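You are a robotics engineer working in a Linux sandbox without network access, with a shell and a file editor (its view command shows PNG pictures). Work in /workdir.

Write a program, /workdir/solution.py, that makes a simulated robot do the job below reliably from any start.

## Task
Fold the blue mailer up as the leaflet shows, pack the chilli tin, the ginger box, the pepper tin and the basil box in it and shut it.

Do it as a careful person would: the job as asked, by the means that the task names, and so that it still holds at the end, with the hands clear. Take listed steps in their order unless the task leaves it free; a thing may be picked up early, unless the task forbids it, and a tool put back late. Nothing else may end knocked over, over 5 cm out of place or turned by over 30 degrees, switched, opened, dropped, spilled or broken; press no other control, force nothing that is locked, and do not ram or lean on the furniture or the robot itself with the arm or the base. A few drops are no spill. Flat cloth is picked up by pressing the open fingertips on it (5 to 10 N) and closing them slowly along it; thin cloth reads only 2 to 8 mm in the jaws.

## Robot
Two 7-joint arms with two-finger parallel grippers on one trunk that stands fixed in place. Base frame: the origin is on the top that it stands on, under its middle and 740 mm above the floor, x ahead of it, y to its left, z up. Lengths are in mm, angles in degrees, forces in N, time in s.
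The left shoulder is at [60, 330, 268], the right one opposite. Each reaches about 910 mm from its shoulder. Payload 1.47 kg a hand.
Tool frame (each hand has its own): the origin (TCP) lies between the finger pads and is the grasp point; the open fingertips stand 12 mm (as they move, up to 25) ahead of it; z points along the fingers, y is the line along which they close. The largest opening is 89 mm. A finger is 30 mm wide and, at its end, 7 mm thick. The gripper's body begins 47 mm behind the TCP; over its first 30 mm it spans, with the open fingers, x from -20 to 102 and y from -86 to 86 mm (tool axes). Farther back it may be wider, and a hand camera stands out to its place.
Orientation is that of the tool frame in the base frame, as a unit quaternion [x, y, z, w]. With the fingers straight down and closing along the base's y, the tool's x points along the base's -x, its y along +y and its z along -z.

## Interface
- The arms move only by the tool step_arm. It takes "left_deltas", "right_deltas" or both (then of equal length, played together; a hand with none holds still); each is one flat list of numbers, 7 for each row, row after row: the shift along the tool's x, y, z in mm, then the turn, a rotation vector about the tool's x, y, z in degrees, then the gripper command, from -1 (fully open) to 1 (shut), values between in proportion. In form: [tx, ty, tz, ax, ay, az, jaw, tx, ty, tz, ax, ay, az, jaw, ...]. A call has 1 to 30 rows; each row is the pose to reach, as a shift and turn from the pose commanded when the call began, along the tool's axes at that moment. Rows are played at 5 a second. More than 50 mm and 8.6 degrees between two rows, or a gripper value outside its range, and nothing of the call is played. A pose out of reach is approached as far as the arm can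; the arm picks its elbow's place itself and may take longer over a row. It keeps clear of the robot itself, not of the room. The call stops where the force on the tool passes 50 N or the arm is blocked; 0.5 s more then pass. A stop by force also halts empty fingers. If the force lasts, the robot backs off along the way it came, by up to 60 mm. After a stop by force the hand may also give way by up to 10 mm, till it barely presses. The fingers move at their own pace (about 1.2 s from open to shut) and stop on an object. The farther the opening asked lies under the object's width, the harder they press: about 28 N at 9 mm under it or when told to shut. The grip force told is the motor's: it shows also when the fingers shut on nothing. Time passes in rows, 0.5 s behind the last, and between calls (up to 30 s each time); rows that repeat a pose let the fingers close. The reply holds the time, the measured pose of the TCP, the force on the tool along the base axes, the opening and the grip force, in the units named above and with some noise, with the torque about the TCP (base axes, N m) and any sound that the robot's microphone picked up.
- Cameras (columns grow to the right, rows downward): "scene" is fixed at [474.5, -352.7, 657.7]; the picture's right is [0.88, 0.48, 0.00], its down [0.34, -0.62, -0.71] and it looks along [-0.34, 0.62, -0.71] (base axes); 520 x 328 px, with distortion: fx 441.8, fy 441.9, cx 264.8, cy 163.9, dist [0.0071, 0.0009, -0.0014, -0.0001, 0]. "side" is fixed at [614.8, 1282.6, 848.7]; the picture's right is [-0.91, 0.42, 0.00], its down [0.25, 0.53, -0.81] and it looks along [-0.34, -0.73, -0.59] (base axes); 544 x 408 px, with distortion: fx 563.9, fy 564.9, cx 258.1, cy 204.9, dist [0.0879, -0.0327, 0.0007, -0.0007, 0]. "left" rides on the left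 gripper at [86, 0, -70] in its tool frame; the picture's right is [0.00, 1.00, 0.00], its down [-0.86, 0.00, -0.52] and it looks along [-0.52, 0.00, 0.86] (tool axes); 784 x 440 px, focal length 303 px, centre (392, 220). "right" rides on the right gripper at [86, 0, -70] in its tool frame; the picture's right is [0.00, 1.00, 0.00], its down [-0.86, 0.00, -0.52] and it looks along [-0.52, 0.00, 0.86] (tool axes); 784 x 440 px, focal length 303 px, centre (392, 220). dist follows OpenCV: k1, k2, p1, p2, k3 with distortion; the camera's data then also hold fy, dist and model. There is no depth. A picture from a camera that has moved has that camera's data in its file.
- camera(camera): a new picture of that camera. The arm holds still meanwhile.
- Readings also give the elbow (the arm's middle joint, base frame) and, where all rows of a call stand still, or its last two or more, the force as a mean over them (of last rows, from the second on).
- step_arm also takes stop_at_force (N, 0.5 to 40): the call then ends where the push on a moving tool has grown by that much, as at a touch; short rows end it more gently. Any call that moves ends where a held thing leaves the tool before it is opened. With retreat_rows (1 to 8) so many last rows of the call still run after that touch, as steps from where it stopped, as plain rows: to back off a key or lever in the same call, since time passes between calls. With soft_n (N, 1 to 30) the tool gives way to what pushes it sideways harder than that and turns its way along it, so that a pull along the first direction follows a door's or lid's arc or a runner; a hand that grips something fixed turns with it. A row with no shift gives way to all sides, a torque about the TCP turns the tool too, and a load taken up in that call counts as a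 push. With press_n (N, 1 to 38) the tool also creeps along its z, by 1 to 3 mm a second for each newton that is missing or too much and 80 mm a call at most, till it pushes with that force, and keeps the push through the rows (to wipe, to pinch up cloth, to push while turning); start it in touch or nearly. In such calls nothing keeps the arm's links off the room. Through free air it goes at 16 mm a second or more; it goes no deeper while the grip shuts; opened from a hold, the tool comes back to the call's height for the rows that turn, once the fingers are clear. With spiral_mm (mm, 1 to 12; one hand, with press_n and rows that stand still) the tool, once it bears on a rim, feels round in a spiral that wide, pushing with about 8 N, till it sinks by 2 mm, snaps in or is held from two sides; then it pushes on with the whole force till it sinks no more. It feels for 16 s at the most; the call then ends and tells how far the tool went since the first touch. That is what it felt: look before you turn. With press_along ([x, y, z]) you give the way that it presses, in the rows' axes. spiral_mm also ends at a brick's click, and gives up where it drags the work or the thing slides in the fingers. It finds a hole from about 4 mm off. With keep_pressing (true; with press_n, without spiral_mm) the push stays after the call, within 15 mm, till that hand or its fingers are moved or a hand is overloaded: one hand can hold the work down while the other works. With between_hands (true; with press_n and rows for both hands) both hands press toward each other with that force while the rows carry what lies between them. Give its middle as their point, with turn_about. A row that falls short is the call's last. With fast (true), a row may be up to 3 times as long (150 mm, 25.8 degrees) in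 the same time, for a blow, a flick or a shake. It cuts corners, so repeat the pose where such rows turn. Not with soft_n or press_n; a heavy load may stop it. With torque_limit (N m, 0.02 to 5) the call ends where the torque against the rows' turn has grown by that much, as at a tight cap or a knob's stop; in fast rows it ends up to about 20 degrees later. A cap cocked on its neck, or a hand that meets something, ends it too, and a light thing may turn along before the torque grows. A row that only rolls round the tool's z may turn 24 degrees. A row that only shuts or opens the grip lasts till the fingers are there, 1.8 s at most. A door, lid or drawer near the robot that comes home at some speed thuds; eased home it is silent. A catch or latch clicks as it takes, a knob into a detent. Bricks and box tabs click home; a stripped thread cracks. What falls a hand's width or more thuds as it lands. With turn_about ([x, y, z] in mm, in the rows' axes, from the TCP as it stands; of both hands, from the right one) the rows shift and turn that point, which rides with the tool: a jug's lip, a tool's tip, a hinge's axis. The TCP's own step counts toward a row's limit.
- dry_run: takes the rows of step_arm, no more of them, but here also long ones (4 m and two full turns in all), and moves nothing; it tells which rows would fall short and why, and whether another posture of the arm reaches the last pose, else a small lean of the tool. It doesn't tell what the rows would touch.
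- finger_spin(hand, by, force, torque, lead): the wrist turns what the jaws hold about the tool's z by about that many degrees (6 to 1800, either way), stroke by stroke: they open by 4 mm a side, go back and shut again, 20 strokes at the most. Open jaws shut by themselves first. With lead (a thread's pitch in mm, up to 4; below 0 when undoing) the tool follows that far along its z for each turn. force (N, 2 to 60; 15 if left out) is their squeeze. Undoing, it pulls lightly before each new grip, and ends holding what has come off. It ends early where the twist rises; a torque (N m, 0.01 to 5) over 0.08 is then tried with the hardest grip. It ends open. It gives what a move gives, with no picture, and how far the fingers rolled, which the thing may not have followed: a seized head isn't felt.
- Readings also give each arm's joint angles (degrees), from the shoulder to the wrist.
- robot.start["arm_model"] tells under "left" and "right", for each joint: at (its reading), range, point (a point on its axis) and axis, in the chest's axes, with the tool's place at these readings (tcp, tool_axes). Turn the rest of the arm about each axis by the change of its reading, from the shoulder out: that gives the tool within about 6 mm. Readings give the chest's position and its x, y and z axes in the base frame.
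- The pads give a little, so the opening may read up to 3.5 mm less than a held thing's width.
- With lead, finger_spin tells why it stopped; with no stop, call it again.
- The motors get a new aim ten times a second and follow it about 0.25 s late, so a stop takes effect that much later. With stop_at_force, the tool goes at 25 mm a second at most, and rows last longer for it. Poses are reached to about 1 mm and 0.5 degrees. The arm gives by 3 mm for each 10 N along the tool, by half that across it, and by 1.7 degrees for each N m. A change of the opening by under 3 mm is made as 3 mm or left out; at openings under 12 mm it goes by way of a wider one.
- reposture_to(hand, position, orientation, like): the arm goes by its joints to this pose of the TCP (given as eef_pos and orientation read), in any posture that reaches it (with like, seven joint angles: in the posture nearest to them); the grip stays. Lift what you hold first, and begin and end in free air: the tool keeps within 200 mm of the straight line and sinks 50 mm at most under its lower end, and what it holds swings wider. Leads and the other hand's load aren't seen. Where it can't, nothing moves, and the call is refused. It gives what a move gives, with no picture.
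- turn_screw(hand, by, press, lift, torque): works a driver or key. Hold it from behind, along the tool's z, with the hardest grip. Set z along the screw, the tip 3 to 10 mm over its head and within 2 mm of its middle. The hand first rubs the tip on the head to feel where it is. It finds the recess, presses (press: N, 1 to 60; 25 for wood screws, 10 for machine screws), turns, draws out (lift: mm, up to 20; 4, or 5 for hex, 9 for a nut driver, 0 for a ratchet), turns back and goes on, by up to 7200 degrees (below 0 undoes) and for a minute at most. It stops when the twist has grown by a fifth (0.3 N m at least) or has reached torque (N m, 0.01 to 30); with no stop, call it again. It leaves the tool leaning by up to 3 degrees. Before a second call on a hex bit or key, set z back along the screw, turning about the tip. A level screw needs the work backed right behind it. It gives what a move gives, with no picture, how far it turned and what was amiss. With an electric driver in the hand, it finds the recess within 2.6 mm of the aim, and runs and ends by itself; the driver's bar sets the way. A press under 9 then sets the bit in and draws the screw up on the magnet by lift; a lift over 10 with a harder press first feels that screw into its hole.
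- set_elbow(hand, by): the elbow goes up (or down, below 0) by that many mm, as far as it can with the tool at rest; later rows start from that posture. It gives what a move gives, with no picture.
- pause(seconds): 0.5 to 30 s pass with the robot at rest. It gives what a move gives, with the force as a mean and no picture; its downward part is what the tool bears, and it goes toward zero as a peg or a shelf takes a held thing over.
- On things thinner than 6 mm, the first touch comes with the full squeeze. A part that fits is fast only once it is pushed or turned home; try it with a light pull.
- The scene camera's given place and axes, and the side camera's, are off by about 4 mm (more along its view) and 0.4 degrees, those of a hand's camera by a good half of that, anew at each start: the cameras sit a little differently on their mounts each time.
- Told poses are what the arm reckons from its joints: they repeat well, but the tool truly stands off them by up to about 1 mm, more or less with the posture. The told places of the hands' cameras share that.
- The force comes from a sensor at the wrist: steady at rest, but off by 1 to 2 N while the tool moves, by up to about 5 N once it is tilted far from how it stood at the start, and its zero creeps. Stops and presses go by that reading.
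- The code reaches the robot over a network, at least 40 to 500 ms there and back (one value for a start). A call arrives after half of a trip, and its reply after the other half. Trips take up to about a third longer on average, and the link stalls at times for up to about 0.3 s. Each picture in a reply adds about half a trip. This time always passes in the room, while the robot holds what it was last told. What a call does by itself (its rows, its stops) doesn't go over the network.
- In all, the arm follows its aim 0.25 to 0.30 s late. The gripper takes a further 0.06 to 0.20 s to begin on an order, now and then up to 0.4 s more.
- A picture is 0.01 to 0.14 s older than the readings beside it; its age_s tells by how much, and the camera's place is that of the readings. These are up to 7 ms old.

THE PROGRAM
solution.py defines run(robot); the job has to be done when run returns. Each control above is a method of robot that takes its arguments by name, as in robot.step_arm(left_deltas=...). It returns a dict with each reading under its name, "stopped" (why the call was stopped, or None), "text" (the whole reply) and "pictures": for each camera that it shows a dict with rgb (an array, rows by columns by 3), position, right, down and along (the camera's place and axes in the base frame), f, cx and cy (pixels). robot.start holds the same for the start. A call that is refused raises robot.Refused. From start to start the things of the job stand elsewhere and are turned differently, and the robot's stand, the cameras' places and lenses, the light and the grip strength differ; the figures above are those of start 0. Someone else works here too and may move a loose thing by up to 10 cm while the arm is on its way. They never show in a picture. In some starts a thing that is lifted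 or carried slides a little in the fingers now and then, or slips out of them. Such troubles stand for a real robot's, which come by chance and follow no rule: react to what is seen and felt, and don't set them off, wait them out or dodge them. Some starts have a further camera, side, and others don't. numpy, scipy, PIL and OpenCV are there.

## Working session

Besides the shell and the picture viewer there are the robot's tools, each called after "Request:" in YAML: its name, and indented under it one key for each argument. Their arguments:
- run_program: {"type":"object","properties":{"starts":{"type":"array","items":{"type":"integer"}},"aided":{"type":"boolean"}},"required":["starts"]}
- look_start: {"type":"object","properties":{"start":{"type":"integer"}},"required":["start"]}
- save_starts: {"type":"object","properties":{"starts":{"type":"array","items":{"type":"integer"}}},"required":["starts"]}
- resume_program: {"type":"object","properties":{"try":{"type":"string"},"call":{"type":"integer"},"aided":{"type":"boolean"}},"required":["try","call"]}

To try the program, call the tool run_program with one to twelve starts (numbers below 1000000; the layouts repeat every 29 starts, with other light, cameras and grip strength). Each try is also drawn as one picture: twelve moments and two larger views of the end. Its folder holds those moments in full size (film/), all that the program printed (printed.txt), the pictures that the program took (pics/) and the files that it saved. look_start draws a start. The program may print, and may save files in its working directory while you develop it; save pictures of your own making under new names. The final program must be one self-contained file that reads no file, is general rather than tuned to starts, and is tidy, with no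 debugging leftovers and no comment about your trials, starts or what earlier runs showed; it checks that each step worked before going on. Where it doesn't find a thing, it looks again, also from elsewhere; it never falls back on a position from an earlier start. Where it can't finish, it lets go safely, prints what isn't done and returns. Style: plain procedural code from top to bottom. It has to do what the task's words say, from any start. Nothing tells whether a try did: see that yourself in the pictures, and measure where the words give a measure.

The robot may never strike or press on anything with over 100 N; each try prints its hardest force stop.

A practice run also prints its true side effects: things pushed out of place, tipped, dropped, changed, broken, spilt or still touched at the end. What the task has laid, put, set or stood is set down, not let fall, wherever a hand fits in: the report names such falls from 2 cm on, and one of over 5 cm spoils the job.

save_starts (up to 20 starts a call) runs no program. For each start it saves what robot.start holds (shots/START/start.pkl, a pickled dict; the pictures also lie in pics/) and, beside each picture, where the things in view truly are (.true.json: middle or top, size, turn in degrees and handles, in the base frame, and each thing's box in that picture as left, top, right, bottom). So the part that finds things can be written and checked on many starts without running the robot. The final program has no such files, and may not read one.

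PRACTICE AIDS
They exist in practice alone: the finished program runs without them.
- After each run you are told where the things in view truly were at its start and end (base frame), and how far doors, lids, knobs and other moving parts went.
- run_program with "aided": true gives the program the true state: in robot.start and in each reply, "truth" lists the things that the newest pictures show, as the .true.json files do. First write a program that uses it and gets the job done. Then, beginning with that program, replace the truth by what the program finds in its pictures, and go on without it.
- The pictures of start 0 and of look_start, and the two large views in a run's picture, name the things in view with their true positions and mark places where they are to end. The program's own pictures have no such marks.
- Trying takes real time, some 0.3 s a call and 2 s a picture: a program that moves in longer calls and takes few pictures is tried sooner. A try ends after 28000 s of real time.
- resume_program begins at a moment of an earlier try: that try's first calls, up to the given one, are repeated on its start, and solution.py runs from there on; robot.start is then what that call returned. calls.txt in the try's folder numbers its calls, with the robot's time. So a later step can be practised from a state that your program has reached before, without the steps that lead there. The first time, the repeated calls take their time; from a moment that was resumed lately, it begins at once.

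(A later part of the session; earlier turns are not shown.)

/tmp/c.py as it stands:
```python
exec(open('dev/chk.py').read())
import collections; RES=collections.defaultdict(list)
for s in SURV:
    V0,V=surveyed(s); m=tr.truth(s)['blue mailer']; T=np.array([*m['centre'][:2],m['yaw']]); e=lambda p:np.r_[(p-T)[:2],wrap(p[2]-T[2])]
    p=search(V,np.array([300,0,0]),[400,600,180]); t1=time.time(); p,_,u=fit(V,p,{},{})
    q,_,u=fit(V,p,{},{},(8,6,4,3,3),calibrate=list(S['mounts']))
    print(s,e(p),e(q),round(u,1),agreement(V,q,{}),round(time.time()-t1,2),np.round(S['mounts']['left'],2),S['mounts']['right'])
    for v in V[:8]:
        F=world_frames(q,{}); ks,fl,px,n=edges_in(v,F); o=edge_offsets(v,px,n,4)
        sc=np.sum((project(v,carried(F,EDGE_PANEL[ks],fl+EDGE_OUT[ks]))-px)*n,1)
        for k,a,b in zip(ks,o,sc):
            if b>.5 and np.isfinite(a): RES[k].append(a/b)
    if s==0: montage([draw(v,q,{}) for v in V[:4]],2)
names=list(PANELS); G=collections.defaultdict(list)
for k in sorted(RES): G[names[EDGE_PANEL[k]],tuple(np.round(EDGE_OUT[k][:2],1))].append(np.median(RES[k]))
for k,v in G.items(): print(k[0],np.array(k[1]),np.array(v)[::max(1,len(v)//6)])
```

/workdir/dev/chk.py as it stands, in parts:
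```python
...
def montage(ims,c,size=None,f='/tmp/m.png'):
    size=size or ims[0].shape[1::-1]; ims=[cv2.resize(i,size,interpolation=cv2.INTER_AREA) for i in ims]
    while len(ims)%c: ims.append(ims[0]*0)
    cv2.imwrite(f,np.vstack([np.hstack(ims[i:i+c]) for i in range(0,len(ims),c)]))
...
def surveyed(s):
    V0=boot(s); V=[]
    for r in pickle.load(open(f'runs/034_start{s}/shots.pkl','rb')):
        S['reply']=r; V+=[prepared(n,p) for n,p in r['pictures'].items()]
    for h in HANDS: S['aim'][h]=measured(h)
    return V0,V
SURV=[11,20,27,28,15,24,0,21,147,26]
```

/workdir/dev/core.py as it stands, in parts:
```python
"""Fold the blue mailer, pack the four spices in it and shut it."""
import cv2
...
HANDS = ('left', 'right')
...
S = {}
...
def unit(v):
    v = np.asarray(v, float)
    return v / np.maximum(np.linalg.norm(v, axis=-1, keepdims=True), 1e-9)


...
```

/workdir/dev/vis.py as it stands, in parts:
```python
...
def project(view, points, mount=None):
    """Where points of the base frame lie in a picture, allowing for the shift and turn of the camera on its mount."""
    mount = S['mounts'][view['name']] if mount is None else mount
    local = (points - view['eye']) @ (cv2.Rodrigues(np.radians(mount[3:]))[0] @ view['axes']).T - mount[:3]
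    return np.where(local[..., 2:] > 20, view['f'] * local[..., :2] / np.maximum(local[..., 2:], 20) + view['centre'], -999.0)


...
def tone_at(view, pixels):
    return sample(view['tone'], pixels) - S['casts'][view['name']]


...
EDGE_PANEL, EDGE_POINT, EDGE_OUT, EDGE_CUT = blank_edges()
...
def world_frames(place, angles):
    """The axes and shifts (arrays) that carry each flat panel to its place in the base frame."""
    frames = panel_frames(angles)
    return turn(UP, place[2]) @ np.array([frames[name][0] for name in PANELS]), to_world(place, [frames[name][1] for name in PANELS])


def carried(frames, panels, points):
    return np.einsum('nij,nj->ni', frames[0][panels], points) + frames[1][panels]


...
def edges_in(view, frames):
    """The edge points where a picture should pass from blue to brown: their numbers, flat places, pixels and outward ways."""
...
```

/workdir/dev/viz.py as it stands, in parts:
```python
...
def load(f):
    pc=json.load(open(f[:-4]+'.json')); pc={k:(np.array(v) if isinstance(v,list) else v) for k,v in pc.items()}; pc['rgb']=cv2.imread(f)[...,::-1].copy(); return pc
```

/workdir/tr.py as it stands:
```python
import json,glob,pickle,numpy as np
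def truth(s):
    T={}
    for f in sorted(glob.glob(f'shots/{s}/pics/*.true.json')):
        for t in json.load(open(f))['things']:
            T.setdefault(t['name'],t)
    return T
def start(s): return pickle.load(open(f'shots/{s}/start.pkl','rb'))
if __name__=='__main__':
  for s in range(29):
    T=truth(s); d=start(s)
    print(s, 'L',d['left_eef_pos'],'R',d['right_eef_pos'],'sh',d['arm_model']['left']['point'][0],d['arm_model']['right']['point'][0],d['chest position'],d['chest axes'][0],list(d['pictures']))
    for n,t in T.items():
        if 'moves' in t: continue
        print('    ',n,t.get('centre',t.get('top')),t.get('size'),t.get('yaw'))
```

View /tmp/m.png

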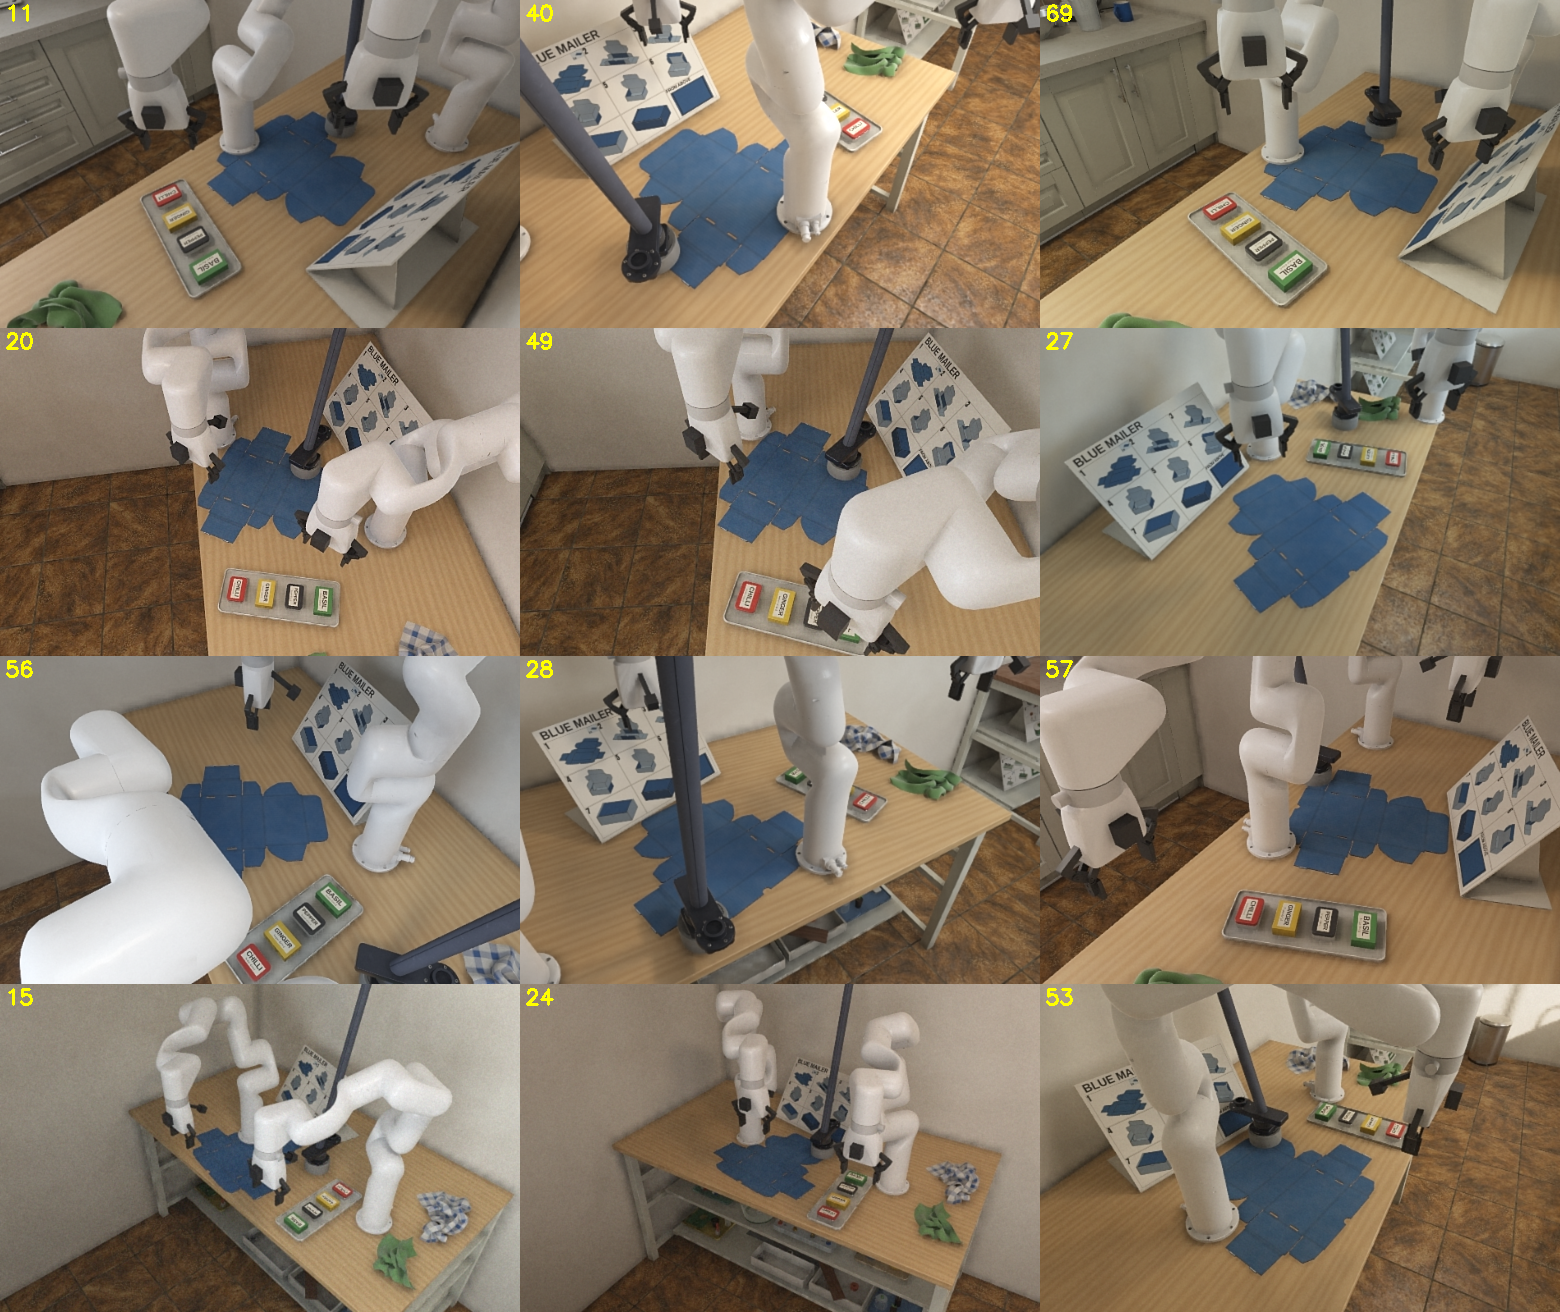

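```bash
cd /workdir && python - <<'E'
s=open('dev/chk.py').read()
s=s.replace('''    for r in pickle.load(open(f'runs/034_start{s}/shots.pkl','rb')):
        S['reply']=r; V+=''','''    RR=pickle.load(open(f'runs/034_start{s}/shots.pkl','rb')); setpose('right',RR[4]['pictures']['right'])
    for r in RR:
        for n,p in r['pictures'].items(): setpose(n,p)
        V+=''')
s+='''def setpose(n,p):
    if n not in HANDS: return
    y=unit(p['right']); z=unit(.856*np.array(p['along'])-.517*np.array(p['down'])); R=np.c_[np.cross(y,z),y,z]
    S['reply']=dict(S['reply'],**{n+'_eef_pos':p['position']-R@[86,0,-70],n+'_orientation':Rotation.from_matrix(R).as_quat(),n+'_opening':0.0})
'''
open('dev/chk.py','w').write(s)
E
python /tmp/c.py
```

```text
11 [ 1.2 -1.5  0.2] [ 0.7 -0.2  0. ] 0.7 (1317, np.int64(1300)) 0.67 [ 1.4  0.1  2.5  0.   0.1 -0.1] [-0.8 -0.5 -2.9 -0.   0.1  0.1]
20 [ 0.3 -0.6 -0.1] [ 0.4 -0.5  0. ] 0.6 (1377, np.int64(1218)) 0.76 [ 1.5 -1.  -1.9 -0.  -0.2  0.2] [-0.3  0.7 -1.2  0.2 -0.1 -0.1]
27 [-1.4  0.6 -0.4] [-1.5  0.4 -0.4] 0.6 (1601, np.int64(1471)) 0.71 [ 0.1  0.2  1.6  0.1  0.1 -0. ] [ 0.  -0.6 -1.2 -0.  -0.1 -0.1]
28 [-1.3 -1.5 -0.3] [-1.5  0.2 -0.5] 0.5 (1460, np.int64(1436)) 0.64 [-0.7  0.9  3.1 -0.2  0.1 -0.2] [ 1.3 -0.2  3.4  0.1 -0.  -0.5]
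15 [-0.7 -0.  -0.5] [-1.  -0.2 -0.4] 0.6 (1266, np.int64(1244)) 0.68 [-1.2  0.7  1.2  0.   0.1  0. ] [ 0.2 -0.2  0.7 -0.  -0.   0. ]
24 [ 0.4 -0.6 -0.5] [ 0.5 -1.  -0.3] 0.6 (1453, np.int64(1405)) 0.66 [-0.  -0.5  2.3  0.1 -0.1  0.1] [ 1.4 -0.5 -0.7 -0.  -0.3  0.2]
0 [-0.9  0.1  0.2] [-1.6  0.5  0.5] 0.6 (1338, np.int64(1277)) 0.73 [-0.1  0.8  2.7  0.1 -0.   0.2] [ 1.  -0.6 -1.6 -0.1 -0.2  0.1]
21 [ 1.1  0.1 -0.6] [ 0.5  0.2 -0.2] 0.7 (1181, np.int64(1160)) 0.65 [ 1.7 -1.1 -2.8 -0.1 -0.1 -0.1] [ 0.8  1.3  2.   0.1  0.  -0.1]
147 [-1.  -1.2 -0.1] [ 0.2 -0.8 -0.2] 0.4 (1641, np.int64(1591)) 0.73 [-1.2  0.2 -5.7  0.1  0.   0.1] [-0.7  1.1 -3.8  0.2  0.3 -0.2]
26 [-0.7 -1.6 -0.1] [0.1 0.6 0.2] 0.5 (1398, np.int64(1354)) 0.74 [ 1.4  0.  -0.   0.1 -0.3 -0.1] [-0.9  1.4 -0.   0.1  0.1 -0.2]
front [ 0. -1.] [-0.3  0.1  0.1  0.   0.1  0.1  0.1]
front [ 0.9 -0.4] [-0.9]
front [ 0.4 -0.9] [-0.4]
front [-0.4 -0.9] [-0.4]
front [-0.9 -0.4] [-0.9]
lid [1. 0.] [0.8]
lid [0. 1.] [-0.8]
lid [-1.  0.] [0.6]
flap [1. 0.] [ 0.  -0.1 -0.2 -0.4 -0.4 -0.4]
flap [0.9 0.4] [-0.3 -0.4]
flap [0.4 0.9] [-0. -0.]
flap [0. 1.] [-0.   0.1  0.  -0.  -0.1  0.1  0.  -0.3]
flap [-0.4  0.9] [-0. -0.]
flap [-0.9  0.4] [-0.   0.1]
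flap [-1.  0.] [ 0.1  0.1  0.   0.1  0.2 -0.1]
right front ear [ 0.1 -1. ] [ 0.1  0.  -0.  -0.  -0.2]
right front ear [ 0.5 -0.9] [-0.1 -0.   0.  -0.1]
right front ear [1. 0.] [0.3 0.3 0.4 0.5 0.4 0.2]
right back ear [1. 0.] [0.2 0.1 0.3 0.4 0.4 0.1]
right back ear [0.5 0.9] [0. 0. 0. 0.]
right back ear [0.1 1. ] [-0.2 -0.   0.  -0.  -0. ]
right wing [ 0.5 -0.9] [-0.1]
right wing [ 0.7 -0.7] [0.6 0.8 0.7]
right wing [ 0.8 -0.6] [ 0.8  0.8  0.6  0.1 -0.3]
right wing [1. 0.] [-0.1 -0.1 -0.1 -0.1 -0.1  0. ]
right wing [0.3 0.9] [-0.   0.3  0.3  0.4  0.4  0.4  0.5  0.5  0.5]
right outer [ 0. -1.] [-0.9 -0.3]
right outer [1. 0.] [-0.2]
right outer [0. 1.] [-0.4 -0.7]
right top [ 0. -1.] [-0.1]
right top [0. 1.] [-0.6]
right inner [ 0. -1.] [-0.4 -0.3 -0.2 -0.3 -0.3 -0.2 -0.3 -0.4 -0.4 -0.4]
right inner [1. 0.] [-0.5  0.8 -0.5 -0.5  0.2  0.8]
right inner [0. 1.] [-0.4 -0.3 -0.4 -0.4 -0.4 -0.4 -0.4 -0.4 -0.4 -0.5]
left front ear [-1.  0.] [0.1 0.1 0.4 0.4 0.4 0.2]
left front ear [-0.5 -0.9] [-0.1 -0.  -0.  -0. ]
left front ear [-0.1 -1. ] [-0.2 -0.   0.  -0.1  0.1]
left back ear [-0.1  1. ] [-0.  -0.1 -0.1 -0.1 -0.3]
left back ear [-0.5  0.9] [-0.5 -0.4 -0.  -0.2]
left back ear [-1.  0.] [0.4 0.4 0.4 0.3 0.4 0.3]
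left wing [-0.3  0.9] [0.5 0.5 0.6 0.5 0.5 0.5 0.4 0.4 0.2]
left wing [-1.  0.] [ 0.2  0.1 -0.   0.   0.1 -0.1]
left wing [-0.8 -0.6] [-0.3  0.1  0.6  0.8  0.8]
left wing [-0.7 -0.7] [0.8 0.8 0.6]
left wing [-0.5 -0.9] [-0.5]
left outer [0. 1.] [-0.5 -0.4]
left outer [-1.  0.] [ 0.4 -0.3]
left outer [ 0. -1.] [-0.6 -0.7]
left top [0. 1.] [-0.7]
left top [ 0. -1.] [-0.4]
left inner [-0.  1.] [-0.6 -0.5 -0.4 -0.2 -0.1 -0.2 -0.3 -0.2 -0.4 -0.4]
left inner [-1.  0.] [-0.4  0.1 -0.2 -0.3  0.1  0.8]
left inner [-0. -1.] [-0.4 -0.4 -0.3 -0.4 -0.4 -0.4 -0.4 -0.4 -0.4 -0.4]
```

```bash
cd /workdir && cat > /tmp/c.py <<'E'
exec(open('dev/chk.py').read())
ims=[]
for s,ks in ((0,(0,1,2,3)),(11,(1,2,5,6)),(20,(0,1,5,6))):
    V0,V=surveyed(s)
    for k in ks: ims.append(np.uint8(np.clip(V[k]['rgb'][...,::-1],0,255)))
montage(ims,4,(392,220))
E
python /tmp/c.py
```

```text
(no output)
```

View /tmp/m.png

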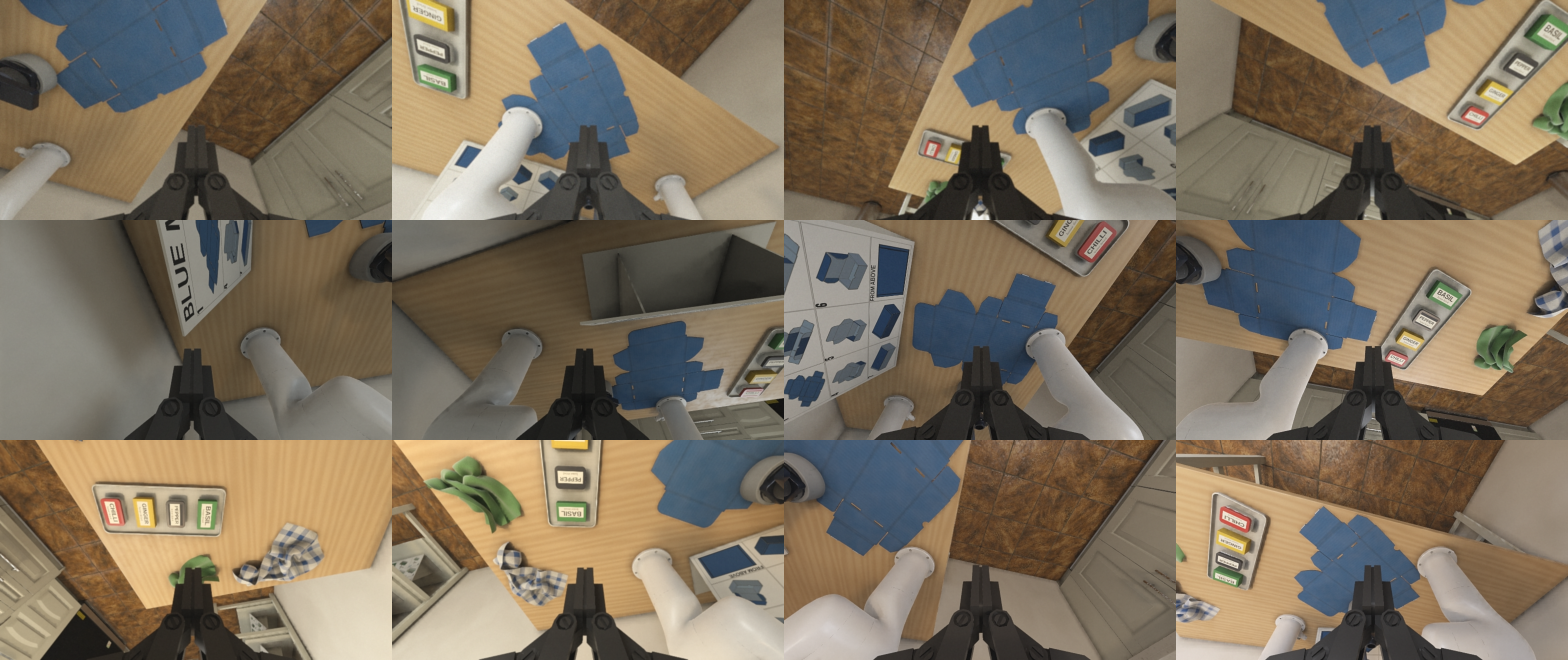

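```bash
cd /workdir && cat > /tmp/c.py <<'E'
exec(open('dev/chk.py').read())
ims=[]
for s,ks in ((0,(2,)),(11,(2,6)),(20,(0,)),(147,(1,8)),(27,(8,)),(15,(8,))):
    V0,V=surveyed(s)
    for k in ks:
        v=V[k]; L=np.log(cv2.GaussianBlur(v['rgb'],(0,0),1).sum(2)); rough=np.sqrt(cv2.blur((L-cv2.GaussianBlur(L,(0,0),3))**2,(9,9)))
        t=cv2.blur(v['tone'],(5,5))
        ims.append(cv2.applyColorMap(np.uint8(np.clip(-t*255,0,255)),cv2.COLORMAP_JET)); ims.append(cv2.applyColorMap(np.uint8(np.clip(rough/.06*255,0,255)),cv2.COLORMAP_JET))
montage(ims,4,(392,220))
for s in SURV:
    V0,V=surveyed(s); m=tr.truth(s)['blue mailer']; T=np.array([*m['centre'][:2],m['yaw']]); o=[]
    for v in V:
        F=world_frames(T,{}); ks,fl,px,n=edges_in(v,F)
        if len(ks)<40: o.append('    -    '); continue
        a,b=(tone_at(v,project(v,carried(F,EDGE_PANEL[ks],fl+d*EDGE_OUT[ks]))[None]) for d in (-14,20)); o.append(f'{np.nanmedian(a):.2f}{np.nanmedian(b):.2f}')
    print(s,' '.join(o))
E
python /tmp/c.py
```

```text
11     -         -     0.62-0.24 0.61-0.35 0.60-0.50 0.60-0.50 0.58-0.45 0.60-0.44 0.54-0.49 0.02-0.44
20     -     0.41-0.65 0.40-0.66 0.39-0.66 0.49-0.48 0.47-0.59 0.49-0.54 0.49-0.52 0.44-0.61 -0.12-0.40
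27 0.65-0.41     -     0.59-0.45 0.58-0.45 0.59-0.45 0.61-0.44 0.56-0.49 0.58-0.48 0.63-0.42 0.35-0.51
28 0.54-0.13 0.53-0.50 0.54-0.45 0.54-0.47 0.52-0.56 0.51-0.53 0.53-0.47 0.55-0.50 0.52-0.52 0.53-0.56
15     -         -     0.59-0.50 0.59-0.51 0.54-0.54 0.58-0.51 0.57-0.52 0.60-0.46 0.51-0.47 0.76-0.35
24 0.55-0.57 0.54-0.57     -         -     0.49-0.55 0.50-0.57 0.51-0.54 0.52-0.52 0.40-0.61 0.57-0.51
0 0.53-0.54 0.52-0.52 0.53-0.50 0.52-0.47     -         -     0.37-0.64 0.36-0.64 0.48-0.52 0.38-0.68
21 0.52-0.53 0.53-0.54 0.55-0.52 0.53-0.49     -     0.48-0.62 0.49-0.54 0.49-0.52 0.44-0.60 0.43-0.65
147 0.44-0.62 0.45-0.62 0.44-0.62 0.44-0.61 0.45-0.56 0.49-0.59 0.44-0.56 0.46-0.57 0.43-0.55 0.39-0.69
26 0.55-0.51 0.55-0.48 0.55-0.46 0.56-0.43     -         -     0.50-0.49 0.50-0.49 0.52-0.53 0.55-0.50
```

View /tmp/m.png

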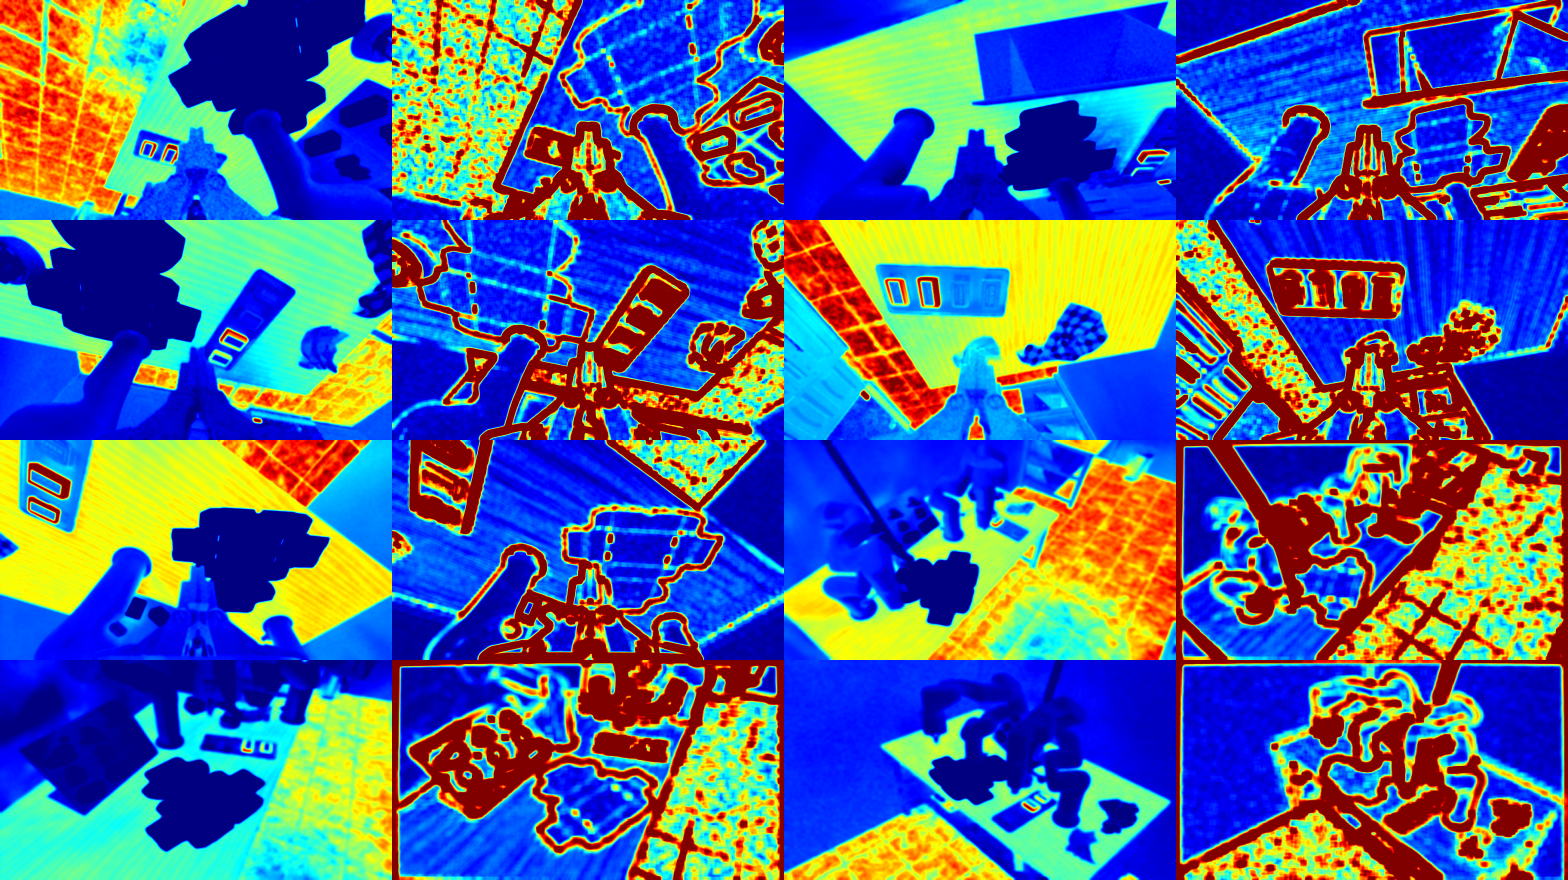

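```bash
cd /workdir && wc -l dev/*.py && cat dev/core.py
```

```text
     6 dev/c1.py
     8 dev/c2.py
    11 dev/c3.py
    68 dev/chk.py
   289 dev/core.py
    74 dev/dbg.py
    19 dev/e1.py
    26 dev/e2.py
    15 dev/e3.py
    32 dev/e4.py
    52 dev/e5.py
    43 dev/e6.py
    60 dev/e7.py
    48 dev/e8.py
    30 dev/e9.py
    11 dev/g.py
    60 dev/h.py
    15 dev/k0.py
    10 dev/k1.py
     8 dev/k2.py
   121 dev/lib0.py
    40 dev/m1.py
    21 dev/m10.py
    10 dev/m2.py
    44 dev/m3.py
     9 dev/m4.py
    48 dev/m5.py
    20 dev/m6.py
     4 dev/m7.py
     4 dev/m8.py
     6 dev/m9.py
    28 dev/mock.py
   345 dev/ops.py
   227 dev/ops_old.py
    12 dev/top.py
   202 dev/vis.py
    24 dev/viz.py
  2050 total
"""Fold the blue mailer, pack the four spices in it and shut it."""
import cv2
import numpy as np
from scipy.spatial.transform import Rotation

HANDS = ('left', 'right')
OTHER = {'left': 'right', 'right': 'left'}
UP = np.array([0.0, 0.0, 1.0])
OPEN = 88.8
S = {}


class Failed(Exception):
    """A step that could not be done."""


# ---------------------------------------------------------------- geometry

def unit(v):
    v = np.asarray(v, float)
    return v / np.maximum(np.linalg.norm(v, axis=-1, keepdims=True), 1e-9)


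def sin(degrees):
    return np.sin(np.radians(degrees))


def cos(degrees):
    return np.cos(np.radians(degrees))


def heading(v):
    return np.degrees(np.arctan2(v[..., 1], v[..., 0]))


def wrap(degrees):
    return (degrees + 180) % 360 - 180


def turn(axis, degrees):
    return cv2.Rodrigues(unit(axis) * np.radians(degrees))[0]


def steps(first, last, most):
    return np.linspace(first, last, int(np.ceil(abs(last - first) / most)) + 1)


def to_world(place, points):
    """Points in the mailer's frame, given its place (x, y, yaw), in the base frame."""
    return np.asarray(points, float) @ turn(UP, place[2]).T + [place[0], place[1], 0]


def to_mailer(place, points):
    return (np.asarray(points, float) - [place[0], place[1], 0]) @ turn(UP, place[2])


def placed(place, pose):
    return to_world(place, pose[0]), turn(UP, place[2]) @ pose[1], pose[2]


def tip_length(jaw):
    """How far the fingertips stand ahead of the TCP."""
    return np.interp(jaw, [0, 10, 20, 35, 50, 65, 78, OPEN], [25.0, 25.8, 26.2, 25.3, 23.8, 21.1, 16.9, 13.1])


def fingers(tip, camera, jaw=0.0, lean=(0, 0)):
    """The pose (TCP, axes, opening) with the fingertips at tip, pointing down.

    camera is the heading of the hand's camera; lean tilts the wrist by that many degrees along x and y.
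    """
    axes = turn([-lean[1], lean[0], 0], np.hypot(*lean)) @ turn(UP, camera) @ np.diag([1.0, -1.0, -1.0])
    return np.asarray(tip, float) - tip_length(jaw) * axes[:, 2], axes, jaw


def touching(point, toward, camera, lean=(0, 0)):
    """The pose whose shut fingers reach point with the narrow side that faces toward."""
    tcp, axes, jaw = fingers(point, camera, 0.0, lean)
    return tcp - 15 * np.sign(axes[:, 0] @ toward) * axes[:, 0], axes, jaw


def shifted(pose, by, jaw=None):
    return pose[0] + by, pose[1], pose[2] if jaw is None else jaw


def at_height(pose, z):
    return shifted(pose, UP * (z - pose[0][2]))


# ---------------------------------------------------------------- the blank
# The mailer's frame: origin in the middle of its floor, u to its right, v toward the lid.
# Each panel: its parent, a point of its crease, the way it extends, and its outline when flat.

PANELS = {
    'floor': (None, (0, 0), (0, 1), [(-103.2, -61.5), (103.2, -61.5), (103.2, 61.5), (-103.2, 61.5)]),
    'front': ('floor', (0, -61.5), (0, -1), [(-100, -61.5), (-100, -124), (-10.5, -124), (-7.4, -116.6), (0, -113.5),
                                             (7.4, -116.6), (10.5, -124), (100, -124), (100, -61.5)]),
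    'back': ('floor', (0, 61.5), (0, 1), [(100, 61.5), (100, 124.4), (-100, 124.4), (-100, 61.5)]),
    'lid': ('back', (0, 124.4), (0, 1), [(92, 124.4), (92, 244), (-92, 244), (-92, 124.4)]),
    'flap': ('lid', (0, 244), (0, 1), [(87, 244), (87, 282), (81, 295), (68, 300.5), (-68, 300.5), (-81, 295),
                                       (-87, 282), (-87, 244)]),
}
SIDES = {1: 'right', -1: 'left'}
EAR = [(100, 65), (153, 65), (156.5, 68), (156.5, 106.5), (132, 120), (100, 122)]
WING = [(92, 128), (100, 128), (110, 134), (124, 147), (136, 163), (145.5, 177), (145.5, 218), (92, 237)]
for _s, _side in SIDES.items():
    for _name, _parent, _outline in (
            ('front ear', 'front', [(u, -v) for u, v in EAR[::-1]]),
            ('back ear', 'back', EAR),
            ('wing', 'lid', WING),
            ('outer', 'floor', [(103.2, -62.5), (166.4, -62.5), (166.4, 62.5), (103.2, 62.5)]),
            ('top', _side + ' outer', [(166.4, -59), (173.1, -59), (173.1, 59), (166.4, 59)]),
            ('inner', _side + ' top', [(173.1, -58.5), (234, -55.5), (234, 55.5), (173.1, 58.5)])):
        PANELS[_side + ' ' + _name] = (_parent, (_s * _outline[0][0], 0), (_s, 0), [(_s * u, v) for u, v in _outline][::_s])


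def grid_on(outline):
    """Points some 25 mm apart that cover a flat panel."""
    low, high = np.min(outline, 0), np.max(outline, 0)
    return np.array([(u, v, 1.5) for u in steps(low[0], high[0], 25) for v in steps(low[1], high[1], 25)
                     if cv2.pointPolygonTest(np.float32(outline), (u, v), True) > -8])


GRIDS = {name: grid_on(panel[3]) for name, panel in PANELS.items()}


def panel_frames(angles):
    """For each panel the turn and shift that carry its flat points to their folded places."""
    frames = {None: (np.eye(3), np.zeros(3))}
    for name, (parent, crease, way, _) in PANELS.items():
        fold = turn([way[1], -way[0], 0], angles.get(name, 0.0))
        pivot = np.array([crease[0], crease[1], 1.5])
        axes, shift = frames[parent]
        frames[name] = axes @ fold, shift + axes @ (pivot - fold @ pivot)
    return frames


def on_panel(angles, name, u, v, z=1.5):
    axes, shift = panel_frames(angles)[name]
    return axes @ [u, v, z] + shift


# ---------------------------------------------------------------- the arms

UPPER_ARM, FOREARM, FOREARM_KINK, WRIST_BEHIND, WRIST_ASIDE = 297.7, 351.2, 12.75, 246.7, 76.0
# Balls (x, y, z, radius) that cover the hand, in its tool frame, and the stand's pole, in the base frame.
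HAND_BALLS = np.array([[0, 7, 8, 17], [0, -7, 8, 17], [0, 30, -42, 23], [0, -30, -42, 23], [2, 21, -72, 34],
                       [2, -21, -72, 34], [0, 15, -115, 39], [0, -15, -115, 39], [-38, 0, -100, 26], [94, 0, -80, 25],
                       [60, 0, -108, 18], [0, 0, -165, 50], [0, 0, -215, 48], [0, 0, -255, 50]], float)
POLE_BALLS = np.array([[0, 0, 20, 55], [35, 0, 90, 45], [-30, 0, 100, 55], [-90, 0, 90, 45], [-40, 0, 190, 40],
                       [-55, 0, 260, 40], [-70, 0, 330, 40], [-85, 0, 400, 40], [-100, 0, 470, 40], [-115, 0, 540, 40]], float)


def posture(hand, tcp, axes):
    """Elbow, wrist, joint angles and spare reach for tool poses (arrays), with the elbow straight up."""
    shoulder, z = S['shoulder'][hand], axes[..., 2]
    aside = unit((shoulder - tcp + WRIST_BEHIND * z) * [1, 1, 0])
    for _ in range(8):
        wrist = tcp - WRIST_BEHIND * z + WRIST_ASIDE * aside
        line = wrist - shoulder
        span, out = np.linalg.norm(line, axis=-1), unit(line * [1, 1, 0])
        d = np.clip(span, 60, UPPER_ARM + FOREARM - 0.1)
        slope = np.degrees(np.arcsin(line[..., 2] / span))
        rise = slope + np.degrees(np.arccos((d * d + UPPER_ARM ** 2 - FOREARM ** 2) / (2 * d * UPPER_ARM)))
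        dip = slope - np.degrees(np.arccos((d * d + FOREARM ** 2 - UPPER_ARM ** 2) / (2 * d * FOREARM))) - FOREARM_KINK
        forearm = out * cos(dip)[..., None] + UP * sin(dip)[..., None]
        toward = forearm + 0.5 * out
        aside = unit(0.4 * aside + unit(z * np.sum(toward * z, -1, keepdims=True) - toward))
    elbow = shoulder + UPPER_ARM * (out * cos(rise)[..., None] + UP * sin(rise)[..., None])
    plane, pitch_axis = np.cross(UP, out), np.cross(z, aside)
    twist = np.degrees(np.arctan2(np.sum(np.cross(plane, pitch_axis) * forearm, -1), np.sum(plane * pitch_axis, -1)))
    roll = np.degrees(np.arctan2(np.sum(aside * axes[..., 1], -1), -np.sum(aside * axes[..., 0], -1)))
    pitch = np.degrees(np.arctan2(-np.sum(forearm * aside, -1), np.sum(forearm * z, -1)))
    way = -1 if hand == 'left' else 1
    joints = np.stack([way * heading(out), 79.85 - rise, 0 * rise, 10.15 + rise - dip, way * twist,
                       pitch, way * roll], -1)
    return elbow, wrist, joints, UPPER_ARM + FOREARM - span


def gap(balls, others):
    """The least distance between two sets of balls."""
    a, b = balls[..., :, None, :], others[..., None, :, :]
    return (np.sqrt(sum((a[..., k] - b[..., k]) ** 2 for k in range(3))) - a[..., 3] - b[..., 3]).min((-1, -2))


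def arm_room(hand, poses):
    """For poses in the base frame: balls that cover hand and forearm, and the room (mm) that the arm has left."""
    tcp, axes, jaw = (np.array([pose[k] for pose in poses], float) for k in range(3))
    elbow, wrist, joints, reach = posture(hand, tcp, axes)
    local = np.repeat(HAND_BALLS[None], len(poses), 0)
    local[:, :4, 1] += jaw[:, None] * [0.5, -0.5, 0.4, -0.4]
    local[..., :3] = np.einsum('nij,nbj->nbi', axes, local[..., :3]) + tcp[:, None]
    forearm = wrist[:, None] + (elbow - wrist)[:, None] * np.array([0, 0.22, 0.45, 0.7, 1.0])[:, None]
    balls = np.concatenate([local, np.dstack([forearm, np.full(forearm.shape[:2], 68.0)])], 1).astype(np.float32)
    room = np.min([reach - 15, 2 * (joints[:, 5] + 15), 2 * (150 - joints[:, 5]), 3 * (178 - joints[:, 3]),
                   175 - abs(joints[:, 6]), 160 - abs(joints[:, 0]), 135 - abs(joints[:, 4]), 3 * (joints[:, 1] + 38),
                   gap(balls[:, :-3], S['columns'][hand]), gap(balls, S['obstacles'])], 0)
    return balls, room


# ---------------------------------------------------------------- moving

def begin(robot):
    S.clear()
    S.update(robot=robot, reply=robot.start, aim={}, hold=dict.fromkeys(HANDS), angles=dict.fromkeys(PANELS, 0.0), shoulder={},
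             obstacles=POLE_BALLS, mounts={name: np.zeros(6) for name in robot.start['pictures']}, casts=dict.fromkeys(robot.start['pictures'], 0.0))
    for hand in HANDS:
        S['shoulder'][hand] = np.add(robot.start['chest position'], robot.start['arm_model'][hand]['point'][0])
        S['aim'][hand] = measured(hand)
    S['columns'] = {hand: np.array([[p[0], p[1], z, 68 if own == hand or z < 200 else 105]
                                    for own, p in S['shoulder'].items() for z in (20, 80, 140, 210, 280)]) for hand in HANDS}


def measured(hand):
    reply = S['reply']
    return (np.array(reply[hand + '_eef_pos'], float), Rotation.from_quat(reply[hand + '_orientation']).as_matrix(),
            reply[hand + '_opening'])


def force(hand):
    return np.array(S['reply'][hand + '_contact_force'], float)


def resync(hand):
    """In free air, take the measured pose for the commanded one where the two have come apart."""
    (tcp, axes, jaw), (true_tcp, true_axes, _) = S['aim'][hand], measured(hand)
    if np.linalg.norm(true_tcp - tcp) > 1.4:
        tcp = true_tcp
    if np.degrees(Rotation.from_matrix(axes.T @ true_axes).magnitude()) > 0.7:
        axes = true_axes
    S['aim'][hand] = tcp, axes, jaw


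def between(a, b, mm, degrees):
    """Poses from a (left out) to b in even steps."""
    spin = Rotation.from_matrix(a[1].T @ b[1]).as_rotvec()
    count = max(1, int(np.ceil(max(np.linalg.norm(b[0] - a[0]) / mm, np.degrees(np.linalg.norm(spin)) / degrees))))
    return [(a[0] + (b[0] - a[0]) * k / count, a[1] @ cv2.Rodrigues(spin * k / count)[0], b[2]) for k in range(1, count + 1)]


def move(hand, poses, mm=45, degrees=8, **options):
    """Move a hand through poses of the base frame. Returns why it was stopped, or None."""
    path = []
    for pose in poses:
        path += between(path[-1] if path else S['aim'][hand], pose, mm, degrees)
    for first in range(0, len(path), 30):
        tcp, axes, _ = S['aim'][hand]
        rows = [np.r_[axes.T @ (p - tcp), np.degrees(Rotation.from_matrix(axes.T @ r).as_rotvec()),
                      np.clip(1 - 2 * jaw / OPEN, -1, 1)] for p, r, jaw in path[first:first + 30]]
        S['reply'] = S['robot'].step_arm(**{hand + '_deltas': np.ravel(rows).tolist()}, **options)
        stopped, played = S['reply']['stopped'], [S['aim'][hand]] + path[first:first + 30]
        S['aim'][hand] = played[-1]
        if stopped:
            now = measured(hand)
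            line = [pose for a, b in zip(played, played[1:]) for pose in between(a, b, 0.3, 0.5)]
            nearest = min(line, key=lambda pose: np.linalg.norm(pose[0] - now[0]) + 30 * np.linalg.norm(pose[1] - now[1]))
            S['aim'][hand] = nearest if "row's line" in stopped else now[:2] + nearest[2:]
            return stopped
    return None


def move_free(hand, pose, mm=45):
    """Go straight to a pose, going on where a call ends because the fingers left the card."""
    for _ in range(3):
        stopped = move(hand, [pose], mm)
        if not stopped or 'held thing' not in stopped:
            break
    return stopped


def polar(hand, pose):
    """A pose as radius, bearing and height about the shoulder, lean, and roll from straight outward."""
    line, axes = pose[0] - S['shoulder'][hand], pose[1]
    lean = unit(np.cross(-UP, axes[:, 2])) * np.arccos(np.clip(-axes[2, 2], -1, 1))
    roll = wrap(heading(cv2.Rodrigues(-lean)[0] @ axes[:, 0]) - heading(line))
    return np.array([np.hypot(line[0], line[1]), heading(line), line[2], lean[0], lean[1], roll])


def from_polar(hand, q, jaw):
    axes = cv2.Rodrigues(np.array([q[3], q[4], 0.0]))[0] @ turn(UP, q[1] + q[5]) @ np.diag([1.0, -1.0, -1.0])
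    return S['shoulder'][hand] + turn(UP, q[1]) @ [q[0], 0, q[2]], axes, jaw


def arc(hand, start, end, mm):
    """Poses round the shoulder from start to end, which keep the wrist within its roll range."""
    a, b = polar(hand, start), polar(hand, end)
    change = abs(b - a)
    length = np.linalg.norm([change[0], np.radians(change[1]) * max(a[0], b[0]), change[2]])
    count = int(max(length / mm, (abs(b[1] + b[5] - a[1] - a[5]) + np.degrees(change[3] + change[4])) / 18)) + 1
    return [from_polar(hand, a + (b - a) * k / count, end[2]) for k in range(1, count + 1)]
```

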